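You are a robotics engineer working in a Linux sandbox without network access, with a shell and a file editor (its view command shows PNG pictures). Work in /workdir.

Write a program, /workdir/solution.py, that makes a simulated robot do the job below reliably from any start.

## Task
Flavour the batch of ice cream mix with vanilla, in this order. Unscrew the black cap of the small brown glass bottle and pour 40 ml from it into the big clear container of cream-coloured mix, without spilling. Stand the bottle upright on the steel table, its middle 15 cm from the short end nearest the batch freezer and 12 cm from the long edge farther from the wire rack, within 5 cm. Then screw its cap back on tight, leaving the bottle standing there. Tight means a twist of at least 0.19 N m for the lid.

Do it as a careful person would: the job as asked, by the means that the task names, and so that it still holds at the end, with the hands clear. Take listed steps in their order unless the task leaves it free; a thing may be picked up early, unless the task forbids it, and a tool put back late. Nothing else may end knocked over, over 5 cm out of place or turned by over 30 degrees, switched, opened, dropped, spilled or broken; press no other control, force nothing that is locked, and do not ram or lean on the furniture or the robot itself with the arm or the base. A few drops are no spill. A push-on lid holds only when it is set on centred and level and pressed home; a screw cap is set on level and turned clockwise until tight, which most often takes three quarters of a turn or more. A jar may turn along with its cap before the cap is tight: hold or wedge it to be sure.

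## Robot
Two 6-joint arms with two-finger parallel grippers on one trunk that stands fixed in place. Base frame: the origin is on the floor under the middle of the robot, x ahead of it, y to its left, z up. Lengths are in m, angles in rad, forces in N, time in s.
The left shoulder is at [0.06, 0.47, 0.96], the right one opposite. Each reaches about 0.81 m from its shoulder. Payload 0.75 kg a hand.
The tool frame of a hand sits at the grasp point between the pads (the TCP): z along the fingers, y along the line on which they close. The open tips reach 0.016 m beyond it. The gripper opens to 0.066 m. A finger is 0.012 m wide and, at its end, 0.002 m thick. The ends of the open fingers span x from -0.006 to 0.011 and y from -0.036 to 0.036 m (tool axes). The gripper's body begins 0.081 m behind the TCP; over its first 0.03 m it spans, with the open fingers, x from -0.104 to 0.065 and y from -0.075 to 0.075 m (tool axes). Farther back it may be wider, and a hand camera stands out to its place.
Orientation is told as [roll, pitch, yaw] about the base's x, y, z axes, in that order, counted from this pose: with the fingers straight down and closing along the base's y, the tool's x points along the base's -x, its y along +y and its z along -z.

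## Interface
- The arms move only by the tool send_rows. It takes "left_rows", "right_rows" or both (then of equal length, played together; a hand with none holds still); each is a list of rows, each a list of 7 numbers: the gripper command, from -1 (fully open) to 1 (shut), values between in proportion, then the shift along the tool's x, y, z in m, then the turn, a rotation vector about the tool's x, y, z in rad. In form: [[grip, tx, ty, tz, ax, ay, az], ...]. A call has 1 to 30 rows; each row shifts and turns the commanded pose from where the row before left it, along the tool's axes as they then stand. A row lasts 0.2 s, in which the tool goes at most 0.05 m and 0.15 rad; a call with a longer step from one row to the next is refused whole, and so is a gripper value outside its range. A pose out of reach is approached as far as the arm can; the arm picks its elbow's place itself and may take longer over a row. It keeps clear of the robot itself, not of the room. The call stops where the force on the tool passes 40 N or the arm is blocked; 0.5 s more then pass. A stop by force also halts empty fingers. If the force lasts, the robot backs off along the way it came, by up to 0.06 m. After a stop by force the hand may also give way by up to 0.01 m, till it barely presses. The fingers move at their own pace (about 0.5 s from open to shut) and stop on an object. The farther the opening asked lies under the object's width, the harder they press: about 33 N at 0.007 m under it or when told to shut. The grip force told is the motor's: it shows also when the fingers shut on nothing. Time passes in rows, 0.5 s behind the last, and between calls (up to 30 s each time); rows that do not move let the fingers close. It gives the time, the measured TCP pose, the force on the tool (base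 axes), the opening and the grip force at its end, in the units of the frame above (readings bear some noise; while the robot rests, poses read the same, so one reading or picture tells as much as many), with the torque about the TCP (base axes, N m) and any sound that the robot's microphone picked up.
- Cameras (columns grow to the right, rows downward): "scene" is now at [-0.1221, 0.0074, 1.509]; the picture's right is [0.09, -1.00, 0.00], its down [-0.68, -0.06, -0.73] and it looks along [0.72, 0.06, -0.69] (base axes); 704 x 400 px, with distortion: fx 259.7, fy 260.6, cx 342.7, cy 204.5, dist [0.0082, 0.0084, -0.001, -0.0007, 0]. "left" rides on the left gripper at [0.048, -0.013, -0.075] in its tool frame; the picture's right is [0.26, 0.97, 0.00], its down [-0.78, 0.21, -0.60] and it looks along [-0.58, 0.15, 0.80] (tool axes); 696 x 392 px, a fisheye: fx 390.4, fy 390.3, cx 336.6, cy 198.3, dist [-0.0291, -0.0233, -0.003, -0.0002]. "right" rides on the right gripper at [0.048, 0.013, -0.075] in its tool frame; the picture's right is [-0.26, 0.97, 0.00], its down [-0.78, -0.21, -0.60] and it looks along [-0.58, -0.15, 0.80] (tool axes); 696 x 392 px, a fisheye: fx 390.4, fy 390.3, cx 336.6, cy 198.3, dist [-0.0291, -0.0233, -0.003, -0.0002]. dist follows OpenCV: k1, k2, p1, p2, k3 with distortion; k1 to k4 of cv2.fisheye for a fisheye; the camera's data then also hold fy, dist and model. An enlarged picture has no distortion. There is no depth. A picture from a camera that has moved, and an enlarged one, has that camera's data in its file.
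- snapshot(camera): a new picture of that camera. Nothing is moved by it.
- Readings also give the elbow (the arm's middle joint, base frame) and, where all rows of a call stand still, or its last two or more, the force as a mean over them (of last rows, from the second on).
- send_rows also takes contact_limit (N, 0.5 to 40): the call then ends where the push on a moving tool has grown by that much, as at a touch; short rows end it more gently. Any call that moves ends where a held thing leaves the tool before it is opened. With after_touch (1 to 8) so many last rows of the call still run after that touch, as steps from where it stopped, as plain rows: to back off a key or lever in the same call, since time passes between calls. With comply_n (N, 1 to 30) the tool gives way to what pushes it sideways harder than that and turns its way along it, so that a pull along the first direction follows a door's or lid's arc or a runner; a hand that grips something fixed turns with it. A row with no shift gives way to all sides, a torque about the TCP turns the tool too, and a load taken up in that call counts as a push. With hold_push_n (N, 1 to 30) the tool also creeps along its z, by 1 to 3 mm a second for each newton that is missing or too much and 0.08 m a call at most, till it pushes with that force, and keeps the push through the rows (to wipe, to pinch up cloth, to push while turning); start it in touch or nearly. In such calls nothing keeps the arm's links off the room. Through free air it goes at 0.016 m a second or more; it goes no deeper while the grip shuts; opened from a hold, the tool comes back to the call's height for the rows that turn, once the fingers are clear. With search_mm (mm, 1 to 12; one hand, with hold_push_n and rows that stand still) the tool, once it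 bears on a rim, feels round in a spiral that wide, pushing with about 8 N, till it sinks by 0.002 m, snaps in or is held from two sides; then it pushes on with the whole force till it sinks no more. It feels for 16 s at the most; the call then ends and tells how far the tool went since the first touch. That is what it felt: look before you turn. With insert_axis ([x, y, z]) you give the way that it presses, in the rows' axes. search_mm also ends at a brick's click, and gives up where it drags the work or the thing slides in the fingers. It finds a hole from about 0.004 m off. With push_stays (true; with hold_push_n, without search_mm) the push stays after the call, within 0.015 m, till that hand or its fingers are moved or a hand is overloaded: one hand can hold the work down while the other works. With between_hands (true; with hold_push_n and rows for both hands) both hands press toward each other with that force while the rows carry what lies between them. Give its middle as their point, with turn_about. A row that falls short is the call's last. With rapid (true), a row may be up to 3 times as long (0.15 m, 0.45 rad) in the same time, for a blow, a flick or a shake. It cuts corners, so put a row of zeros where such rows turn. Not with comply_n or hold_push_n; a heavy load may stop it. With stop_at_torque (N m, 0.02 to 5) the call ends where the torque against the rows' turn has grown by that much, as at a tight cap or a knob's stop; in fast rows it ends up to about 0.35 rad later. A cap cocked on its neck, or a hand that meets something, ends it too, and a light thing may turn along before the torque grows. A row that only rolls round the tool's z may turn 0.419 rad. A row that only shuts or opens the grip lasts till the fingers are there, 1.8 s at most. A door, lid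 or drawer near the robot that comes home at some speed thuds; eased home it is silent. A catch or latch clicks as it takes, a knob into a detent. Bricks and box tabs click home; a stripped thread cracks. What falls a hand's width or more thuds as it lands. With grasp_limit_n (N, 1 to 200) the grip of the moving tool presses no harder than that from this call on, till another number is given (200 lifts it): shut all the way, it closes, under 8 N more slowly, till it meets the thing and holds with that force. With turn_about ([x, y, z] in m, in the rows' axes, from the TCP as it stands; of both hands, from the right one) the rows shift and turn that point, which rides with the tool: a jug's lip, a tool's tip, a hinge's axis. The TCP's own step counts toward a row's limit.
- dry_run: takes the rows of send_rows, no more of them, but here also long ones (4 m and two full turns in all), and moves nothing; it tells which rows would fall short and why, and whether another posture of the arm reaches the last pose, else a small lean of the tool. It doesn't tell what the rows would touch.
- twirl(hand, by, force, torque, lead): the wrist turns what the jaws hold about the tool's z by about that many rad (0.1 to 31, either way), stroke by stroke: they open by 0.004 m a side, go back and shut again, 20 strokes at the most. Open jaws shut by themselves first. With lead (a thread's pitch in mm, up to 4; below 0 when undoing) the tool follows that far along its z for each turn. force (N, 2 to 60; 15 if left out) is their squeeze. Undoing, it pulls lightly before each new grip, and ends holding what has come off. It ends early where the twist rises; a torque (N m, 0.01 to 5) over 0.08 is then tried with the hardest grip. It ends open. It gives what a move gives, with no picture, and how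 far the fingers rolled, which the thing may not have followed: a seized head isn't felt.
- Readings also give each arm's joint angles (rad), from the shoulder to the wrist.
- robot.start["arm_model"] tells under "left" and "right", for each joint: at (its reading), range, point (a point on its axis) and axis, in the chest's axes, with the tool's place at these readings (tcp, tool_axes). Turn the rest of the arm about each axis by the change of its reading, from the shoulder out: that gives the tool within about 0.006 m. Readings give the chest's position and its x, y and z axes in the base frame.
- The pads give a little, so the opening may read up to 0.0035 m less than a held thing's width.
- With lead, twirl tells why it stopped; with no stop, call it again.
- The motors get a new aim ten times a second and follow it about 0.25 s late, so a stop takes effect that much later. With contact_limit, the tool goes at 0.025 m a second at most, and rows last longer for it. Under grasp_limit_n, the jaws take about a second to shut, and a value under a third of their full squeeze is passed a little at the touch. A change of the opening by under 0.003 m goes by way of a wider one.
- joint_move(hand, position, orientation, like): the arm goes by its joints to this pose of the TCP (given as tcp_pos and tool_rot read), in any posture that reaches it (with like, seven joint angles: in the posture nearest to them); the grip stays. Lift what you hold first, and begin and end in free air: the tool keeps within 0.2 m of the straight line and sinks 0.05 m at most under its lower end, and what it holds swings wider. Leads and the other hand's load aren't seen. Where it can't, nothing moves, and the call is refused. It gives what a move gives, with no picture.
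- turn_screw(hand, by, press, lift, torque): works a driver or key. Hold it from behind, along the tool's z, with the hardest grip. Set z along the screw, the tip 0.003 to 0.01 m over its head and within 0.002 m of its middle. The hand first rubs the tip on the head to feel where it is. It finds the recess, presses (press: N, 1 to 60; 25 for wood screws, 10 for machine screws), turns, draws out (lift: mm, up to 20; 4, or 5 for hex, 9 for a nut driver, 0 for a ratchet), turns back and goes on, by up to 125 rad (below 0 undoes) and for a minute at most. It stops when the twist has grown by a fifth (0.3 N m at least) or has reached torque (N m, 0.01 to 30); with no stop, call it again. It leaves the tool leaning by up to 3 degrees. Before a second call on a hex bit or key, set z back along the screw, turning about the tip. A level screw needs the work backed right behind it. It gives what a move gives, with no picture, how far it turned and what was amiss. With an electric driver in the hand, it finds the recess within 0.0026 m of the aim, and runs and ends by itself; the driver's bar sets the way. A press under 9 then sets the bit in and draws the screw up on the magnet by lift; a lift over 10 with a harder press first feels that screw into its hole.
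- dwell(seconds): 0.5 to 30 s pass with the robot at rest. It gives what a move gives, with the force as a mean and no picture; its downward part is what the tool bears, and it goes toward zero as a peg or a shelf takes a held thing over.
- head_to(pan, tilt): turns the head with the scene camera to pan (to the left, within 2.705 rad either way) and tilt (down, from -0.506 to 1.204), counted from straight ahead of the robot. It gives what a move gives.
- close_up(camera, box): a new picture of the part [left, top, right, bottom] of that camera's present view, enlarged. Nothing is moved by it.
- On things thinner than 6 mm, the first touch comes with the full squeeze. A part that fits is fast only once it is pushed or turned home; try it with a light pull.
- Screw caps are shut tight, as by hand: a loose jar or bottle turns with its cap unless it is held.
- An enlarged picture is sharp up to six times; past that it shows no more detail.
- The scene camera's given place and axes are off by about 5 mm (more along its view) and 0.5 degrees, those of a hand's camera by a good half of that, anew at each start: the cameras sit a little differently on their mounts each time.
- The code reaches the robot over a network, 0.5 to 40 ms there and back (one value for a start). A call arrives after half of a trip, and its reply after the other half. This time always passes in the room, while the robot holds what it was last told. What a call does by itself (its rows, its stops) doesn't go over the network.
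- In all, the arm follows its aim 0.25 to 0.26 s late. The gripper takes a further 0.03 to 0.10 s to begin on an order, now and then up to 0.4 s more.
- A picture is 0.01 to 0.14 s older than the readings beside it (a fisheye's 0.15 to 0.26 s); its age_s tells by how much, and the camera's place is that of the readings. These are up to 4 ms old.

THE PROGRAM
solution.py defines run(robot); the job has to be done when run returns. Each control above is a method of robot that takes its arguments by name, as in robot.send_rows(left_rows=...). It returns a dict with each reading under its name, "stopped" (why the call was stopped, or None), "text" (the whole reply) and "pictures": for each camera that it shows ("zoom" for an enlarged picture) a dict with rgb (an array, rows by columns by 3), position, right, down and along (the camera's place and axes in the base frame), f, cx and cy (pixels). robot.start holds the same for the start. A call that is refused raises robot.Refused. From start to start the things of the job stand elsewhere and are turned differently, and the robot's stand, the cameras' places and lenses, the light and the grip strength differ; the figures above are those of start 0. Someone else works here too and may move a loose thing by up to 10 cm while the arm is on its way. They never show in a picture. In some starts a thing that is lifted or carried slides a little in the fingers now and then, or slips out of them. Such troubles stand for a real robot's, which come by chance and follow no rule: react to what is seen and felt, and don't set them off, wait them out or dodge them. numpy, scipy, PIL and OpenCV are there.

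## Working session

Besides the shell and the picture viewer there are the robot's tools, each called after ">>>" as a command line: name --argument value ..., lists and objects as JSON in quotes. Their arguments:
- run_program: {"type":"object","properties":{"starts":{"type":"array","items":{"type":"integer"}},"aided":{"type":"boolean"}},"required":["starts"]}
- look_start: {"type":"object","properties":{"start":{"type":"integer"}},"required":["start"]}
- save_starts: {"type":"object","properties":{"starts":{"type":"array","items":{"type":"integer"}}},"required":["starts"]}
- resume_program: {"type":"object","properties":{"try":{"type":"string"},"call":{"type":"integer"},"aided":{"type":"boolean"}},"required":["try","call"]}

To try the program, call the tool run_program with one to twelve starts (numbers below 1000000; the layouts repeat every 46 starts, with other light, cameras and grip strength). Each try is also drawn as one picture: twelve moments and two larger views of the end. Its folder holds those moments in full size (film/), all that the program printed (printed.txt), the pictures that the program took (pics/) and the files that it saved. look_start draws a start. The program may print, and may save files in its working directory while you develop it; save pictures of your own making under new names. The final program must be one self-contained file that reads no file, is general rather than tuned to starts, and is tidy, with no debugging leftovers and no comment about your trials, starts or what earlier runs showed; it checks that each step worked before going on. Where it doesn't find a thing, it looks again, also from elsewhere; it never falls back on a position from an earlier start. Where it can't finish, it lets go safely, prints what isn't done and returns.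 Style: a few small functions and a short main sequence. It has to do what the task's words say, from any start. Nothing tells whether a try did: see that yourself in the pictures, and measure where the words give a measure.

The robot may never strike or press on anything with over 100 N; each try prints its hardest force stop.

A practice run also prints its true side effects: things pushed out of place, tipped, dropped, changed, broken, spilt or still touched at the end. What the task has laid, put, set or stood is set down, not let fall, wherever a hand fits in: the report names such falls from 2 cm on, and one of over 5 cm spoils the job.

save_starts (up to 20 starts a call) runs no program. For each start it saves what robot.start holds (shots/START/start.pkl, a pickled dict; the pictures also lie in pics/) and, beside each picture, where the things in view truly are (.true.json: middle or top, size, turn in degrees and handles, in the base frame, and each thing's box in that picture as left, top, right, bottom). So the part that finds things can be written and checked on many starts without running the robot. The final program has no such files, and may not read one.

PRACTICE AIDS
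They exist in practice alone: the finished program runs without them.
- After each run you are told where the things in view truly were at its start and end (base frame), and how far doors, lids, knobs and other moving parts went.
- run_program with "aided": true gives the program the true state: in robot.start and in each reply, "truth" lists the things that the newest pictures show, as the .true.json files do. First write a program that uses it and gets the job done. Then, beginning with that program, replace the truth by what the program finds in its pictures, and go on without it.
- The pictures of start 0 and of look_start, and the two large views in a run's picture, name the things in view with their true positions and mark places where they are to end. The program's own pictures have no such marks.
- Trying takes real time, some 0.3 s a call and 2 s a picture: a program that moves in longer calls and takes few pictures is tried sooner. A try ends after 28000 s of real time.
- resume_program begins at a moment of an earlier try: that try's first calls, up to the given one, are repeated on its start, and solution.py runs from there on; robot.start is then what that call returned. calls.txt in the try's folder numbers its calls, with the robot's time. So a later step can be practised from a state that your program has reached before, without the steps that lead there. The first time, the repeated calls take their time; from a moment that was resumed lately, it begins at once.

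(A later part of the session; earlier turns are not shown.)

```bash
cd /workdir && cat src/f_pose.py src/g_job.py
```

```text
# ---------------------------------------------------------------- poses and approaches

Hold = namedtuple("Hold", "shape foot axis")        # a thing's place in the tool frame
PITCH, GRIP_HEIGHT = np.radians(12), .072
CAP_HOLD = Hold(CAP, UP * .019, -UP)
SIDE_AXIS = -np.array([np.cos(PITCH), 0, np.sin(PITCH)])
SIDE_FOOT = -GRIP_HEIGHT * SIDE_AXIS - [0, 0, .003]


def side_yaw(arm, point):
    """The fingers point away from the shoulder; close to it, the wrist has to stand aside."""
    return arm.outward(point) + np.clip((.47 - apart(point, arm.shoulder)) * 4.2, 0, .55)


def side_pose(arm, foot, up, gap=0.0, hold=Hold(None, SIDE_FOOT, SIDE_AXIS)):
    """The pose that holds a bottle by its body, or stands short of that by gap."""
    ahead = heading(side_yaw(arm, foot + up * GRIP_HEIGHT))
    pitch = np.arcsin(up @ ahead) - np.arcsin(hold.axis[2])
    axes = frame(ahead * np.cos(pitch) - UP * np.sin(pitch), -up)
    return foot - axes @ (hold.foot + [0, 0, gap]), axes


def top_pose(arm, top, up, turn, gap=0.0):
    """The pose that holds a cap from above, the hand's motor turned that far from outward."""
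    position, ahead = top + up * (.004 + gap), heading(arm.outward(top))
    axes = frame(-up, -heading(arm.outward(top) + turn))
    for _ in range(40):
        if np.linalg.norm(position - HAND * axes[:, 2] - arm.shoulder) > .598:
            axes = turned(np.cross(ahead, UP) * .01) @ axes
    return position, axes


def hand_turn(arm):
    position, axes = arm.pose()
    return wrap(bearing(-axes[:, 0]) - arm.outward(position))


def free_turns(arm, place, container):
    """The widest range in which the hand turns over a place with its motor clear of the container."""
    turns = np.linspace(-2.8, 2.8, 57)
    room = apart(place + .107 * heading(arm.outward(place) + turns), container) - .165
    runs = np.split(turns, np.flatnonzero(room < min(0, np.median(room))))
    return max(runs, key=len)[[1, -1]]


def fold(arm, yaw, hold=Hold(None, SIDE_FOOT, SIDE_AXIS)):
    """Draw the hand in, level and high above everything on the table, and point it toward yaw."""
    pitch = -np.arcsin(hold.axis[2])
    for ahead in heading(np.array([arm.read("joint angles")[0] * arm.sign, yaw])):
        axes = frame(ahead * np.cos(pitch) - UP * np.sin(pitch), -UP)
        pose = arm.shoulder + ahead * .36 + UP * .38, axes
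        if np.linalg.norm(difference(arm.pose(), pose)) > .08:
            arm.swing(pose)


def hover(arm, top, turn):
    """Bring the hand, fingers down, to well above a cap's or a bottle's top."""
    fold(arm, arm.outward(top))
    arm.swing(top_pose(arm, arm.shoulder + .3 * heading(arm.outward(top)) + UP * .2, UP, turn))
    arm.swing(top_pose(arm, top * [1, 1, 0] + UP * (TABLE_Z + .22), UP, turn))


def withdraw(arm):
    """Take the hand out of the way, first straight off what it was at."""
    position, axes = arm.pose()
    if position[2] < 1.2 and axes[2, 2] < -.7:
        above = position * [1, 1, 0] + UP * max(position[2] + .05, TABLE_Z + .2)
        arm.settle(top_pose(arm, above, UP, hand_turn(arm)), .02)
        arm.swing(top_pose(arm, arm.shoulder + .3 * heading(arm.outward(above)) + UP * .24, UP,
                           hand_turn(arm)))
    elif position[2] < 1.2:
        back = np.clip(apart(position, arm.shoulder) - .33, .11, .18)
        arm.follow([(position - axes[:, 2] * back * share, axes) for share in (.3, 1)], .015)
    fold(arm, .3 * arm.sign)


def close_in(arm, shape, foot, up, pose_at, gaps, lean=.06):
    """Go through the gaps toward a thing, looking at each; tells its foot and axis as last seen."""
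    for gap, reach in zip(gaps, (.03, .008, .005)):
        arm.settle(pose_at(foot, up, gap), .004)
        foot, up, seen = fit(arm.picture(shape, foot, up, reach + .01), shape, foot, up, reach, lean)
        if seen < .3:
            raise Trouble(f"the {arm.side} camera does not see the thing where it was")
    return foot, up


def grip(arm, width):
    if abs(arm.set_grip(SHUT) - width) > .003:
        raise Trouble(f"the {arm.side} hand has not got hold")


def look_at_load(arm, reach):
    """Measure anew how the load sits in the fingers; returns the picture, in the tool frame."""
    shape, foot, axis = arm.load
    pic = mounted(arm.robot.snapshot(camera=arm.side)["pictures"][arm.side], arm.sign, arm.mount)
    foot, axis, seen = fit(pic, shape, foot, axis, (reach, .0006, reach), .02)
    if seen > .3:
        arm.load = Hold(shape, foot, axis)
    return pic


def twist(arm, angle, lead=0.0, pace=.25, **options):
    """Roll the hand clockwise, following a thread of that lead; tells whether it was stopped."""
    count = int(abs(angle) / pace) + 1
    return arm.send([np.array([0, 0, lead / (2 * np.pi), 0, 0, 1]) * angle / count] * count, **options)


def regrip(arm, turn):
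    position = arm.pose()[0]
    arm.set_grip(AJAR)
    twist(arm, hand_turn(arm) - turn, pace=.35)
    arm.settle((position, arm.pose()[1]), .002, .005)
    grip(arm, CAP_WIDTH)


# ---------------------------------------------------------------- the job

class Job:
    """What is known of the table, and the steps. Each step starts by looking, with both hands away."""

    def __init__(self, robot):
        self.robot, self.readings = robot, dict(robot.start)
        self.arms = [Arm(robot, side, self.readings) for side in ("right", "left")]
        self.worker = self.helper = self.table = self.container = self.bottle = None
        self.cap = self.full = None
        self.shape, self.poured, self.offset = CAPPED_BOTTLE, 0.0, np.zeros(3)

    def views(self):
        """Pictures from the head, each further one with the head turned otherwise."""
        yield self.robot.snapshot(camera="scene")["pictures"]["scene"]
        for pan, tilt in ((-.45, .8), (.35, .8), (0, .75)):
            self.readings.update(self.robot.head_to(pan=pan, tilt=tilt))
            yield self.robot.snapshot(camera="scene")["pictures"]["scene"]

    def spot(self, pic, shape, expected):
        """A thing's foot, looked for where expected and then all over; and an enlarged picture."""
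        for guess in ([expected] if expected is not None else []) + [None]:
            if guess is None:
                score, guess = find_cap(pic, self.table, self.bottle) if shape is CAP else (
                    find_bottle(pic, self.table, shape))
                if score < .25:
                    break
            zoom = enlarge(self.robot, "scene", pic, shape, guess, UP, .025)
            foot, _, seen = fit(zoom, shape, guess, UP, (.02, .02, .0005), .005)
            if seen > .5:
                return foot, zoom
        return None, None

    def locate(self, shape, expected):
        for pic in self.views():
            foot, zoom = self.spot(pic, shape, expected)
            if foot is not None:
                return foot, zoom
        raise Trouble(f"the {'cap' if shape is CAP else 'bottle'} is not to be seen standing")

    def locate_container(self):
        for pic in self.views():
            score, place = find_container(pic, self.container)
            if score > 1.1:
                self.container = place
                return pic
        raise Trouble("the container of mix is not to be seen")

    def survey(self):
        self.locate_container()
        for pic in self.views():
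            score, self.table = find_table(pic, self.container)
            if score > .6:
                goal = self.table.point(*GOAL_ON_TABLE)
                self.worker, self.helper = sorted(self.arms, key=lambda a: apart(goal, a.shoulder))
                return
        raise Trouble("the table's corner is not to be seen")

    def places(self):
        return self.table.point(*np.meshgrid(np.arange(.04, .34, .004), np.arange(.04, .24, .004))
                                ).reshape(-1, 3)

    def awkwardness(self, places):
        """How far places lie outside the clear patch where both hands can work on the bottle."""
        along, inward = self.table.coordinates(places).T
        near, far = apart(places, self.worker.shoulder), apart(places, self.helper.shoulder)
        return np.maximum([.06 - along, along - .3, .05 - inward, inward - .16, .37 - near,
                           2 * (near - .505), .52 - far, far - .745,
                           .22 - apart(places, self.container)], 0).sum(0)

    def handy_place(self, near, within):
        places = self.places()
        places = places[apart(places, near) < within]
        return places[np.argmin(self.awkwardness(places) + .1 * apart(places, near))]

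    def goal(self):
        return self.handy_place(self.table.point(*GOAL_ON_TABLE), .027)

    def cap_place(self):
        """A free place for the cap, off the worker's ways to the bottle and to its goal."""
        places, arm = self.places(), self.worker
        along, inward = self.table.coordinates(places).T
        room = [apart(places, self.container) - .2, along - .03, .31 - along, inward - .03,
                .53 - apart(places, arm.shoulder), apart(places, arm.shoulder) - .22]
        for foot in (self.bottle, self.goal()):
            way = foot - np.arange(0, .3, .01)[:, None] * heading(side_yaw(arm, foot))
            room += [apart(places, foot) - .125, apart(places[:, None], way).min(1) - .065]
        return places[np.min(room, 0).argmax()]

    def hold_bottle(self, arm):
        """Grip the standing bottle by its body."""
        fold(arm, arm.outward(self.bottle))
        position, axes = side_pose(arm, self.bottle, UP, .11)
        arm.swing((position + UP * .1, axes))
        seen = self.spot(next(self.views()), self.shape, self.bottle)[0]
        if seen is not None and apart(seen, self.bottle) > .02:
            raise Trouble("the bottle has been moved")
        foot, up = close_in(arm, self.shape, self.bottle, UP,
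                            lambda *at: side_pose(arm, *at), (.11, .06, .025))
        arm.settle(side_pose(arm, foot, up), pace=.01)
        grip(arm, BOTTLE_WIDTH)
        return foot, up

    def lift_bottle(self, arm):
        foot, up = self.hold_bottle(arm)
        back = turned(-UP * arm.outward(foot))
        self.offset, arm.up = back @ (foot - self.bottle), back @ up
        arm.load = Hold(self.shape, SIDE_FOOT, SIDE_AXIS)
        arm.shift(UP * .025, .008, .008)

    def stand_bottle(self, arm, place):
        """Take the held bottle to a place, low over the table or else round by above; set it down."""
        def pose_at(point, height):
            ahead = turned(UP * arm.outward(point))
            return side_pose(arm, point + ahead @ self.offset + UP * height, ahead @ arm.up, 0, arm.load)

        if arm.pose()[0][2] > TABLE_Z + .2:
            fold(arm, arm.outward(place), arm.load)
            arm.swing(pose_at(place, .07))
        else:
            for point in np.linspace(self.bottle, place, int(apart(self.bottle, place) / .08) + 2)[1:]:
                arm.settle(pose_at(point, .028), .015, .015)
        look_at_load(arm, .008)
        arm.settle(pose_at(place, .016), .004, .01)
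        if arm.touch_down(lambda height: pose_at(place, height), .025) < -.025:
            raise Trouble("the bottle does not meet the table")
        self.bottle, arm.load = place, None
        arm.set_grip(OPEN)
        withdraw(arm)

    def carry_bottle(self, wrong, target):
        """Move the bottle to target() for as long as its place is wrong; returns a picture of it."""
        for _ in range(4):
            self.locate_container()
            self.bottle, zoom = self.locate(self.shape, self.bottle)
            if not wrong():
                return zoom
            spans = [apart(np.array([self.bottle, target()]), a.shoulder) for a in self.arms]
            arm = self.arms[np.argmin([max(s.max() - .73, .4 - s.min(), 0) for s in spans])]
            self.lift_bottle(arm)
            self.stand_bottle(arm, target())
        raise Trouble("the bottle does not stay where it is put")

    def lay_cap(self):
        """Set the held cap down on a free place of the table."""
        arm, place = self.worker, self.cap_place()
        turns = np.linspace(*free_turns(arm, place, self.container), 30)
        motors = place + .1 * heading(arm.outward(place) + turns)
        room = np.minimum(apart(motors, self.container) - .11, apart(motors, self.bottle) - .03)
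        turn, up = turns[room.argmax()], turned(UP * arm.outward(place)) @ self.top_up
        top = place + UP * (.015 + self.top_rise)
        arm.settle(top_pose(arm, top + UP * .17, up, hand_turn(arm)), .015)
        arm.settle(top_pose(arm, top + UP * .17, up, turn), .015)
        arm.settle(top_pose(arm, top, up, turn, .016), .004)
        if arm.touch_down(lambda height: top_pose(arm, top, up, turn, height), .025) < -.025:
            raise Trouble("the cap does not meet the table")
        self.cap, arm.load = place, None
        arm.set_grip(OPEN)
        withdraw(arm)

    def unscrew(self):
        arm = self.worker
        zoom = self.carry_bottle(lambda: self.awkwardness(self.bottle) > .02,
                                 lambda: self.handy_place(self.bottle, 1))
        first, last = free_turns(arm, self.bottle, self.container)
        away = wrap(side_yaw(arm, self.bottle) - label_bearing(zoom, self.bottle))
        away = np.sign(away) * np.clip(abs(away) - .25, 0, last - first)
        turn = first if away >= 0 else last
        hover(arm, self.bottle, turn)
        foot, up = close_in(arm, self.shape, self.bottle, UP,
                            lambda f, u, gap: top_pose(arm, f + u * .138, u, turn, gap), (.06, .025))
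        arm.settle(top_pose(arm, foot + up * .138, up, turn), pace=.01)
        grip(arm, CAP_WIDTH)
        self.top_up, self.top_rise = turned(-UP * arm.outward(foot)) @ up, foot[2] - TABLE_Z
        twist(arm, -away)           # the label must not hide the liquid from the pouring hand
        self.hold_bottle(self.helper)
        for stroke in range(1, 10):
            regrip(arm, first)
            twist(arm, first - last, LEAD)
            if stroke * (last - first) > 5.5 and self.cap_comes_off():
                break
        else:
            raise Trouble("the cap does not come off")
        self.shape, arm.load = OPEN_BOTTLE, CAP_HOLD
        arm.settle(top_pose(arm, foot + up * .138, up, last, .04), .008)
        self.helper.set_grip(OPEN)
        withdraw(self.helper)
        self.lay_cap()

    def cap_comes_off(self):
        before = self.worker.pose()
        gap = before[0][2] - self.helper.pose()[0][2]
        self.worker.nudge((before[0] - before[1][:, 2] * .018, before[1]), .004)
        rise = self.worker.pose()[0][2] - self.helper.pose()[0][2] - gap
        if rise > .011 and self.worker.read("grip_width") > CAP_WIDTH - .005:
            return True
        self.worker.set_grip(AJAR)
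        self.worker.settle(before)
        return False

    def pouring_pose(self):
        """Upright over the container, so far to one side that the mouth tips to its middle."""
        arm = self.worker
        span = apart(self.container, arm.shoulder)
        yaw = arm.outward(self.container) - arm.sign * .06 / span
        foot = arm.shoulder * [1, 1, 0] + min(span - .015, .69) * heading(yaw) + UP * (TABLE_Z + .313)
        return side_pose(arm, foot, turned(UP * yaw) @ arm.up, 0, arm.load)

    def tip(self, tilt, up):
        """Roll the bottle to a tilt from up, let it run and right it; tells the tilt reached."""
        arm = self.worker
        axes, rolls = arm.pose()[1], np.arange(0, 1.7, .002) * -arm.sign
        tilts = np.arccos(turned(rolls[:, None] * UP) @ arm.load.axis @ up)
        roll = rolls[np.argmin(np.abs(tilts - tilt))]
        twist(arm, roll + arm.sign * .15, pace=.15)
        twist(arm, -arm.sign * .15, pace=.03)
        self.readings.update(self.robot.dwell(seconds=3))
        reached = np.arccos(arm.pose()[1] @ arm.load.axis @ axes @ up)
        twist(arm, -roll, pace=.15)
        return reached

    def pour(self):
        arm, lag, reached = self.worker, 0.0, None
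        self.carry_bottle(lambda: not .3 < apart(self.bottle, arm.shoulder) < .74, self.goal)
        self.lift_bottle(arm)
        fold(arm, arm.outward(self.container), arm.load)
        for _ in range(12):
            self.locate_container()
            pose = self.pouring_pose()
            if apart(arm.pose()[0], pose[0]) > .03:
                arm.swing((pose[0] + UP * .03, pose[1]))
            arm.settle(pose, .006)
            self.readings.update(self.robot.dwell(seconds=1))
            level, up, clear = liquid_surface(look_at_load(arm, .005), *arm.load[1:])
            if clear < .2:
                raise Trouble("the liquid's level is not to be seen")
            left = contents(level)
            self.full = self.full or left
            gained, self.poured = self.full - left - self.poured, self.full - left
            if self.poured > DOSE - 2:
                return
            if reached is not None:
                lag = reached - tilt_keeping(left) if gained > 2 else (
                    max(lag, reached - tilt_keeping(left)) + .01)
            portion = DOSE - self.poured
            portion *= np.interp(portion, [8, DOSE], [1, .55])
            reached = self.tip(tilt_keeping(left - portion) + lag, up)
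        raise Trouble("the vanilla does not run")

    def stand(self):
        if self.worker.load:
            self.locate_container()
            self.stand_bottle(self.worker, self.goal())
        goal = self.table.point(*GOAL_ON_TABLE)
        self.carry_bottle(lambda: apart(self.bottle, goal) > .038 or apart(self.bottle, self.goal()) > .02,
                          self.goal)

    def take_cap(self):
        arm = self.worker
        self.cap = self.locate(CAP, self.cap)[0]
        turns = np.linspace(*free_turns(arm, self.cap, self.container), 30)
        motors = self.cap + .1 * heading(arm.outward(self.cap) + turns)
        room = np.minimum(apart(motors, self.container) - .11, apart(motors, self.bottle) - .03)
        turn, up = turns[room.argmax()], turned(UP * arm.outward(self.cap)) @ self.top_up
        hover(arm, self.cap, turn)
        foot, _ = close_in(arm, CAP, self.cap + UP * self.top_rise, up,
                           lambda f, _, gap: top_pose(arm, f + up * .015, up, turn, gap), (.06, .025), .01)
        arm.settle(top_pose(arm, foot + up * .015, up, turn), pace=.005)
        grip(arm, CAP_WIDTH)
        arm.load = CAP_HOLD
        arm.settle(top_pose(arm, foot + UP * .19, up, turn), .01)

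    def set_cap(self, turn):
        """Lower the held cap onto the neck, till it sits there and not on the rim."""
        arm = self.worker
        foot, up = self.bottle + UP * self.top_rise, turned(UP * arm.outward(self.bottle)) @ self.top_up

        def pose_at(foot, up, gap):
            position, axes = top_pose(arm, foot + up * .141, up, turn, gap)
            return position + axes @ (CAP_HOLD.foot - arm.load.foot), axes

        arm.settle(top_pose(arm, arm.pose()[0], up, turn), .015)
        for _ in range(4):
            arm.settle(pose_at(foot, up, .045), .01)
            look_at_load(arm, .004)
            foot, up = close_in(arm, OPEN_BOTTLE, foot, up, pose_at, (.045, .03))
            arm.settle(pose_at(foot, up, .016), .0008, .005)
            if arm.touch_down(lambda height: pose_at(foot, up, height), .012) < .005:
                arm.load = None
                return
        raise Trouble("the cap does not go onto the neck")

    def screw_on(self):
        arm = self.worker
        self.stand()
        self.take_cap()
        self.hold_bottle(self.helper)
        last, first = free_turns(arm, self.bottle, self.container)
        self.set_cap(first)
        for _ in range(8):
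            if twist(arm, hand_turn(arm) - last, LEAD, .12, stop_at_torque=.25) and self.snug(first, last):
                return
            regrip(arm, first)
        raise Trouble("the cap does not get tight")

    def snug(self, first, last):
        """Turn on by small steps till the cap stands firm against the hand."""
        arm, torques = self.worker, []
        if hand_turn(arm) - last < .7:
            regrip(arm, first)
        while len(torques) < 20 and not twist(arm, .03):
            torques.append(arm.read("wrist_torque")[2])
            if min(torques[-2:]) > .45 and len(torques) > 1:
                return True
        return np.median(torques[-5:] or [0]) > .3

    def let_go(self):
        """Set down what is held, open both hands and take them away."""
        for arm in sorted(self.arms, key=lambda a: (a.load is not None, a.pose()[1][2, 2])):
            if arm.load and arm.read("grip_width") > .02:
                self.lay_cap() if arm.load.shape is CAP else self.stand_bottle(arm, self.goal())
            arm.load = None
            arm.set_grip(OPEN)
            withdraw(arm)


def run(robot):
    job = Job(robot)
    steps = [("find the things", job.survey), ("unscrew the cap", job.unscrew),
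             ("pour the vanilla", job.pour), ("stand the bottle at its place", job.stand),
             ("screw the cap on", job.screw_on)]
    job.let_go()
    for _, step in steps:
        step()
    job.let_go()
```

```bash
cd /workdir && cat dev/debug.py dev/build.py show last && ls runs | tail -20 && ls runs/025* | head -100
```

```text
import pickle as _pk, sys as _sys
_n=[0]; _R={}
def _f(v,n=3): return np.round(np.asarray(v,float),n).tolist()
def _t(): return '[%5.1f #%d]'%(_R['job'].readings['t'] if 'job' in _R else 0,_R.get('calls',0))
_fit=fit
def fit(pic,shape,foot,axis,reach,lean=.06,**kw):
    r=_fit(pic,shape,foot,axis,reach,lean,**kw); _n[0]+=1
    name={id(CAP):'cap',id(OPEN_BOTTLE):'open',id(CAPPED_BOTTLE):'capped'}.get(id(shape),'?')
    who=_sys._getframe(1).f_code.co_name
    print(_t(),'  fit',_n[0],who,name,'q %.2f'%r[2],'foot',_f(r[0],4),'d mm',_f((r[0]-foot)*1e3,1),'axis',_f(r[1]))
    im=np.ascontiguousarray(pic['rgb'][:,:,::-1]); im=(255*(im/255.)**.6).astype(np.uint8)
    for u,v in outline(pic,shape,r[0],r[1],6)[1]: cv2.circle(im,(int(round(u)),int(round(v))),1,(0,255,0),-1)
    cv2.imwrite('f%03d_%s.jpg'%(_n[0],who),im)
    _pk.dump((dict(pic,rgb=cv2.imencode('.png',pic['rgb'])[1]),name,foot,axis,reach,lean,r),open('f%03d_%s.pkl'%(_n[0],who),'wb'))
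    return r
def _wrap(name,show):
    f=globals()[name]
    def g(*a,**k):
        r=f(*a,**k); print(_t(),' ',name,show(r,*a)); return r
    globals()[name]=g
_wrap('liquid_surface',lambda r,*a:'level %.4f up %s clear %.2f vol %.1f'%(r[0],_f(r[1]),r[2],contents(r[0])))
_wrap('label_bearing',lambda r,*a:'%.0f (yaw %.0f)'%(np.degrees(r),np.degrees(wrap(r+np.pi/2))))
for _name in ('find_container','find_bottle','find_cap'): _wrap(_name,lambda r,*a:'%.2f %s'%(r[0],r[1] if r[1] is None else _f(r[1])))
_wrap('find_table',lambda r,*a:'%.2f goal %s'%(r[0],_f(r[1].point(*GOAL_ON_TABLE))))
_wrap('twist',lambda r,arm,angle,*a:'%.2f -> turn %.2f z %.4f T %.2f w %.4f %s'%(angle,hand_turn(arm),arm.pose()[0][2],arm.read('wrist_torque')[2],arm.read('grip_width'),r or ''))
_wrap('free_turns',lambda r,*a:_f(r,2))
def _meth(cls,name,show=None,enter=False):
    f=getattr(cls,name)
    def g(s,*a,**k):
        if cls is Job: _R['job']=s
        if enter: print(_t(),name.upper(),*[x.side if isinstance(x,Arm) else _f(x) if isinstance(x,np.ndarray) else '' for x in a])
        c=_R.get('calls',0); r=f(s,*a,**k)
        if show: print(_t(),' ',name,show(r,s,*a),'(%d)'%(_R.get('calls',0)-c))
        return r
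    setattr(cls,name,g)
def _err(r,s,pose,*a):
    e=difference(pose,s.pose()); return '%s %s err %s %s q %s'%(s.side[0],_f(pose[0]),_f(e[:3]*1e3,1),_f(np.degrees(e[3:]),1),_f(s.read('joint angles'),2))
_meth(Arm,'settle',_err); _meth(Arm,'swing',_err)
_meth(Arm,'set_grip',lambda r,s,g:'%s %.1f w %.4f F %.0f'%(s.side[0],g,r,s.read('gripper_force')))
_meth(Arm,'touch_down',lambda r,s,*a:'%s %.4f at %s'%(s.side[0],r,_f(s.pose()[0],4)))
for _name in [n for n in vars(Job) if n in 'survey unscrew pour stand screw_on let_go hold_bottle lift_bottle stand_bottle lay_cap take_cap set_cap snug'.split()]: _meth(Job,_name,enter=True)
_meth(Job,'tip',lambda r,s,t,u:'aim %.1f reached %.1f poured before %.1f'%(np.degrees(t),np.degrees(r),s.poured))
_nudge=Arm.nudge
def nudge(s,*a,**k):
    r=_nudge(s,*a,**k)
    if _sys._getframe(1).f_code.co_name=='touch_down': print('      down',_f(s.pose()[0],4),'lag %.4f'%(s.pose()[0]-s.ordered)[2],'F',s.read('contact_force'))
    return r
Arm.nudge=nudge
_meth(Job,'cap_comes_off',lambda r,s:r)
_meth(Job,'cap_place',lambda r,s:_f(r))
class _Spy:
    def __init__(s,robot): s._r=robot
    def __getattr__(s,name):
        f=getattr(s._r,name)
        if name in('start','Refused'): return f
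        def g(*a,**k):
            _R['calls']=_R.get('calls',0)+1; r=f(*a,**k)
            if r.get('stopped'): print(_t(),'  STOPPED',name,r['stopped'])
            for key in r:
                if 'sound' in key or 'hear' in key:
                    if r[key]: print(_t(),'  SOUND',r[key])
            if k.get('camera')=='scene' and name=='snapshot':
                for t in r.get('truth',[]):
                    if t['name'] in('lid','vanilla extract bottle','clear mix container') and t['centre'][2]<1.45 and not(t['name']=='lid' and t['centre'][2]==1.183):
                        print('        TRUE',t['name'][:7],t['centre'],'yaw',t['yaw'],'tilt',t['tilt'])
            return r
        return g
_run=run
def run(robot): _run(_Spy(robot))
import glob,sys
parts=sorted(glob.glob('/workdir/src/[a-z]*.py'), key=lambda p:p.split('/')[-1].replace('_','0',1))
def source(): return ''.join(open(p).read() for p in parts)
if __name__=='__main__':
    s=source()
    for extra in sys.argv[1:]: s+='\n\n'+open(f'/workdir/dev/{extra}.py').read()
    open('/workdir/solution.py','w').write(s); print([p.split('/')[-1] for p in parts], s.count('\n'),'lines')
#!/bin/bash
# show RUN [grep pattern]
cut -c1-175 /workdir/runs/$1*/printed.txt | grep -v "TRUE clear" | grep -E "${2:-.}"
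#!/bin/bash
ls -d /workdir/runs/*/ | tail -${1:-1} | head -1
010_start0
011_start0
012_start0
013_start0
014_start0
015_start0
016_start0
017_start0
018_start0
019_start0
020_start0
021_start0
022_start1
022_start6
023_start0
024_start0
025_start0
025_start1
025_start4
025_start5
runs/025_start0:
calls.txt
f001_spot.jpg
f001_spot.pkl
f002_spot.jpg
f002_spot.pkl
f003_close_in.jpg
f003_close_in.pkl
f004_close_in.jpg
f004_close_in.pkl
f005_close_in.jpg
f005_close_in.pkl
f006_look_at_load.jpg
f006_look_at_load.pkl
f007_spot.jpg
f007_spot.pkl
f008_close_in.jpg
f008_close_in.pkl
f009_close_in.jpg
f009_close_in.pkl
f010_spot.jpg
f010_spot.pkl
f011_spot.jpg
f011_spot.pkl
f012_close_in.jpg
f012_close_in.pkl
f013_close_in.jpg
f013_close_in.pkl
f014_close_in.jpg
f014_close_in.pkl
f015_spot.jpg
f015_spot.pkl
f016_spot.jpg
f016_spot.pkl
f017_close_in.jpg
f017_close_in.pkl
f018_close_in.jpg
f018_close_in.pkl
f019_close_in.jpg
f019_close_in.pkl
f020_look_at_load.jpg
f020_look_at_load.pkl
f021_look_at_load.jpg
f021_look_at_load.pkl
f022_look_at_load.jpg
f022_look_at_load.pkl
f023_look_at_load.jpg
f023_look_at_load.pkl
f024_look_at_load.jpg
f024_look_at_load.pkl
f025_look_at_load.jpg
f025_look_at_load.pkl
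f026_look_at_load.jpg
f026_look_at_load.pkl
f027_spot.jpg
f027_spot.pkl
f028_spot.jpg
f028_spot.pkl
f029_spot.jpg
f029_spot.pkl
f030_close_in.jpg
f030_close_in.pkl
f031_close_in.jpg
f031_close_in.pkl
f032_spot.jpg
f032_spot.pkl
f033_close_in.jpg
f033_close_in.pkl
f034_close_in.jpg
f034_close_in.pkl
f035_close_in.jpg
f035_close_in.pkl
f036_look_at_load.jpg
f036_look_at_load.pkl
f037_close_in.jpg
f037_close_in.pkl
f038_close_in.jpg
f038_close_in.pkl
f039_look_at_load.jpg
f039_look_at_load.pkl
f040_close_in.jpg
f040_close_in.pkl
f041_close_in.jpg
f041_close_in.pkl
film
film.png
pics
printed.txt
solution.py

runs/025_start1:
calls.txt
f001_spot.jpg
f001_spot.pkl
f002_close_in.jpg
f002_close_in.pkl
f003_close_in.jpg
f003_close_in.pkl
f004_spot.jpg
f004_spot.pkl
```

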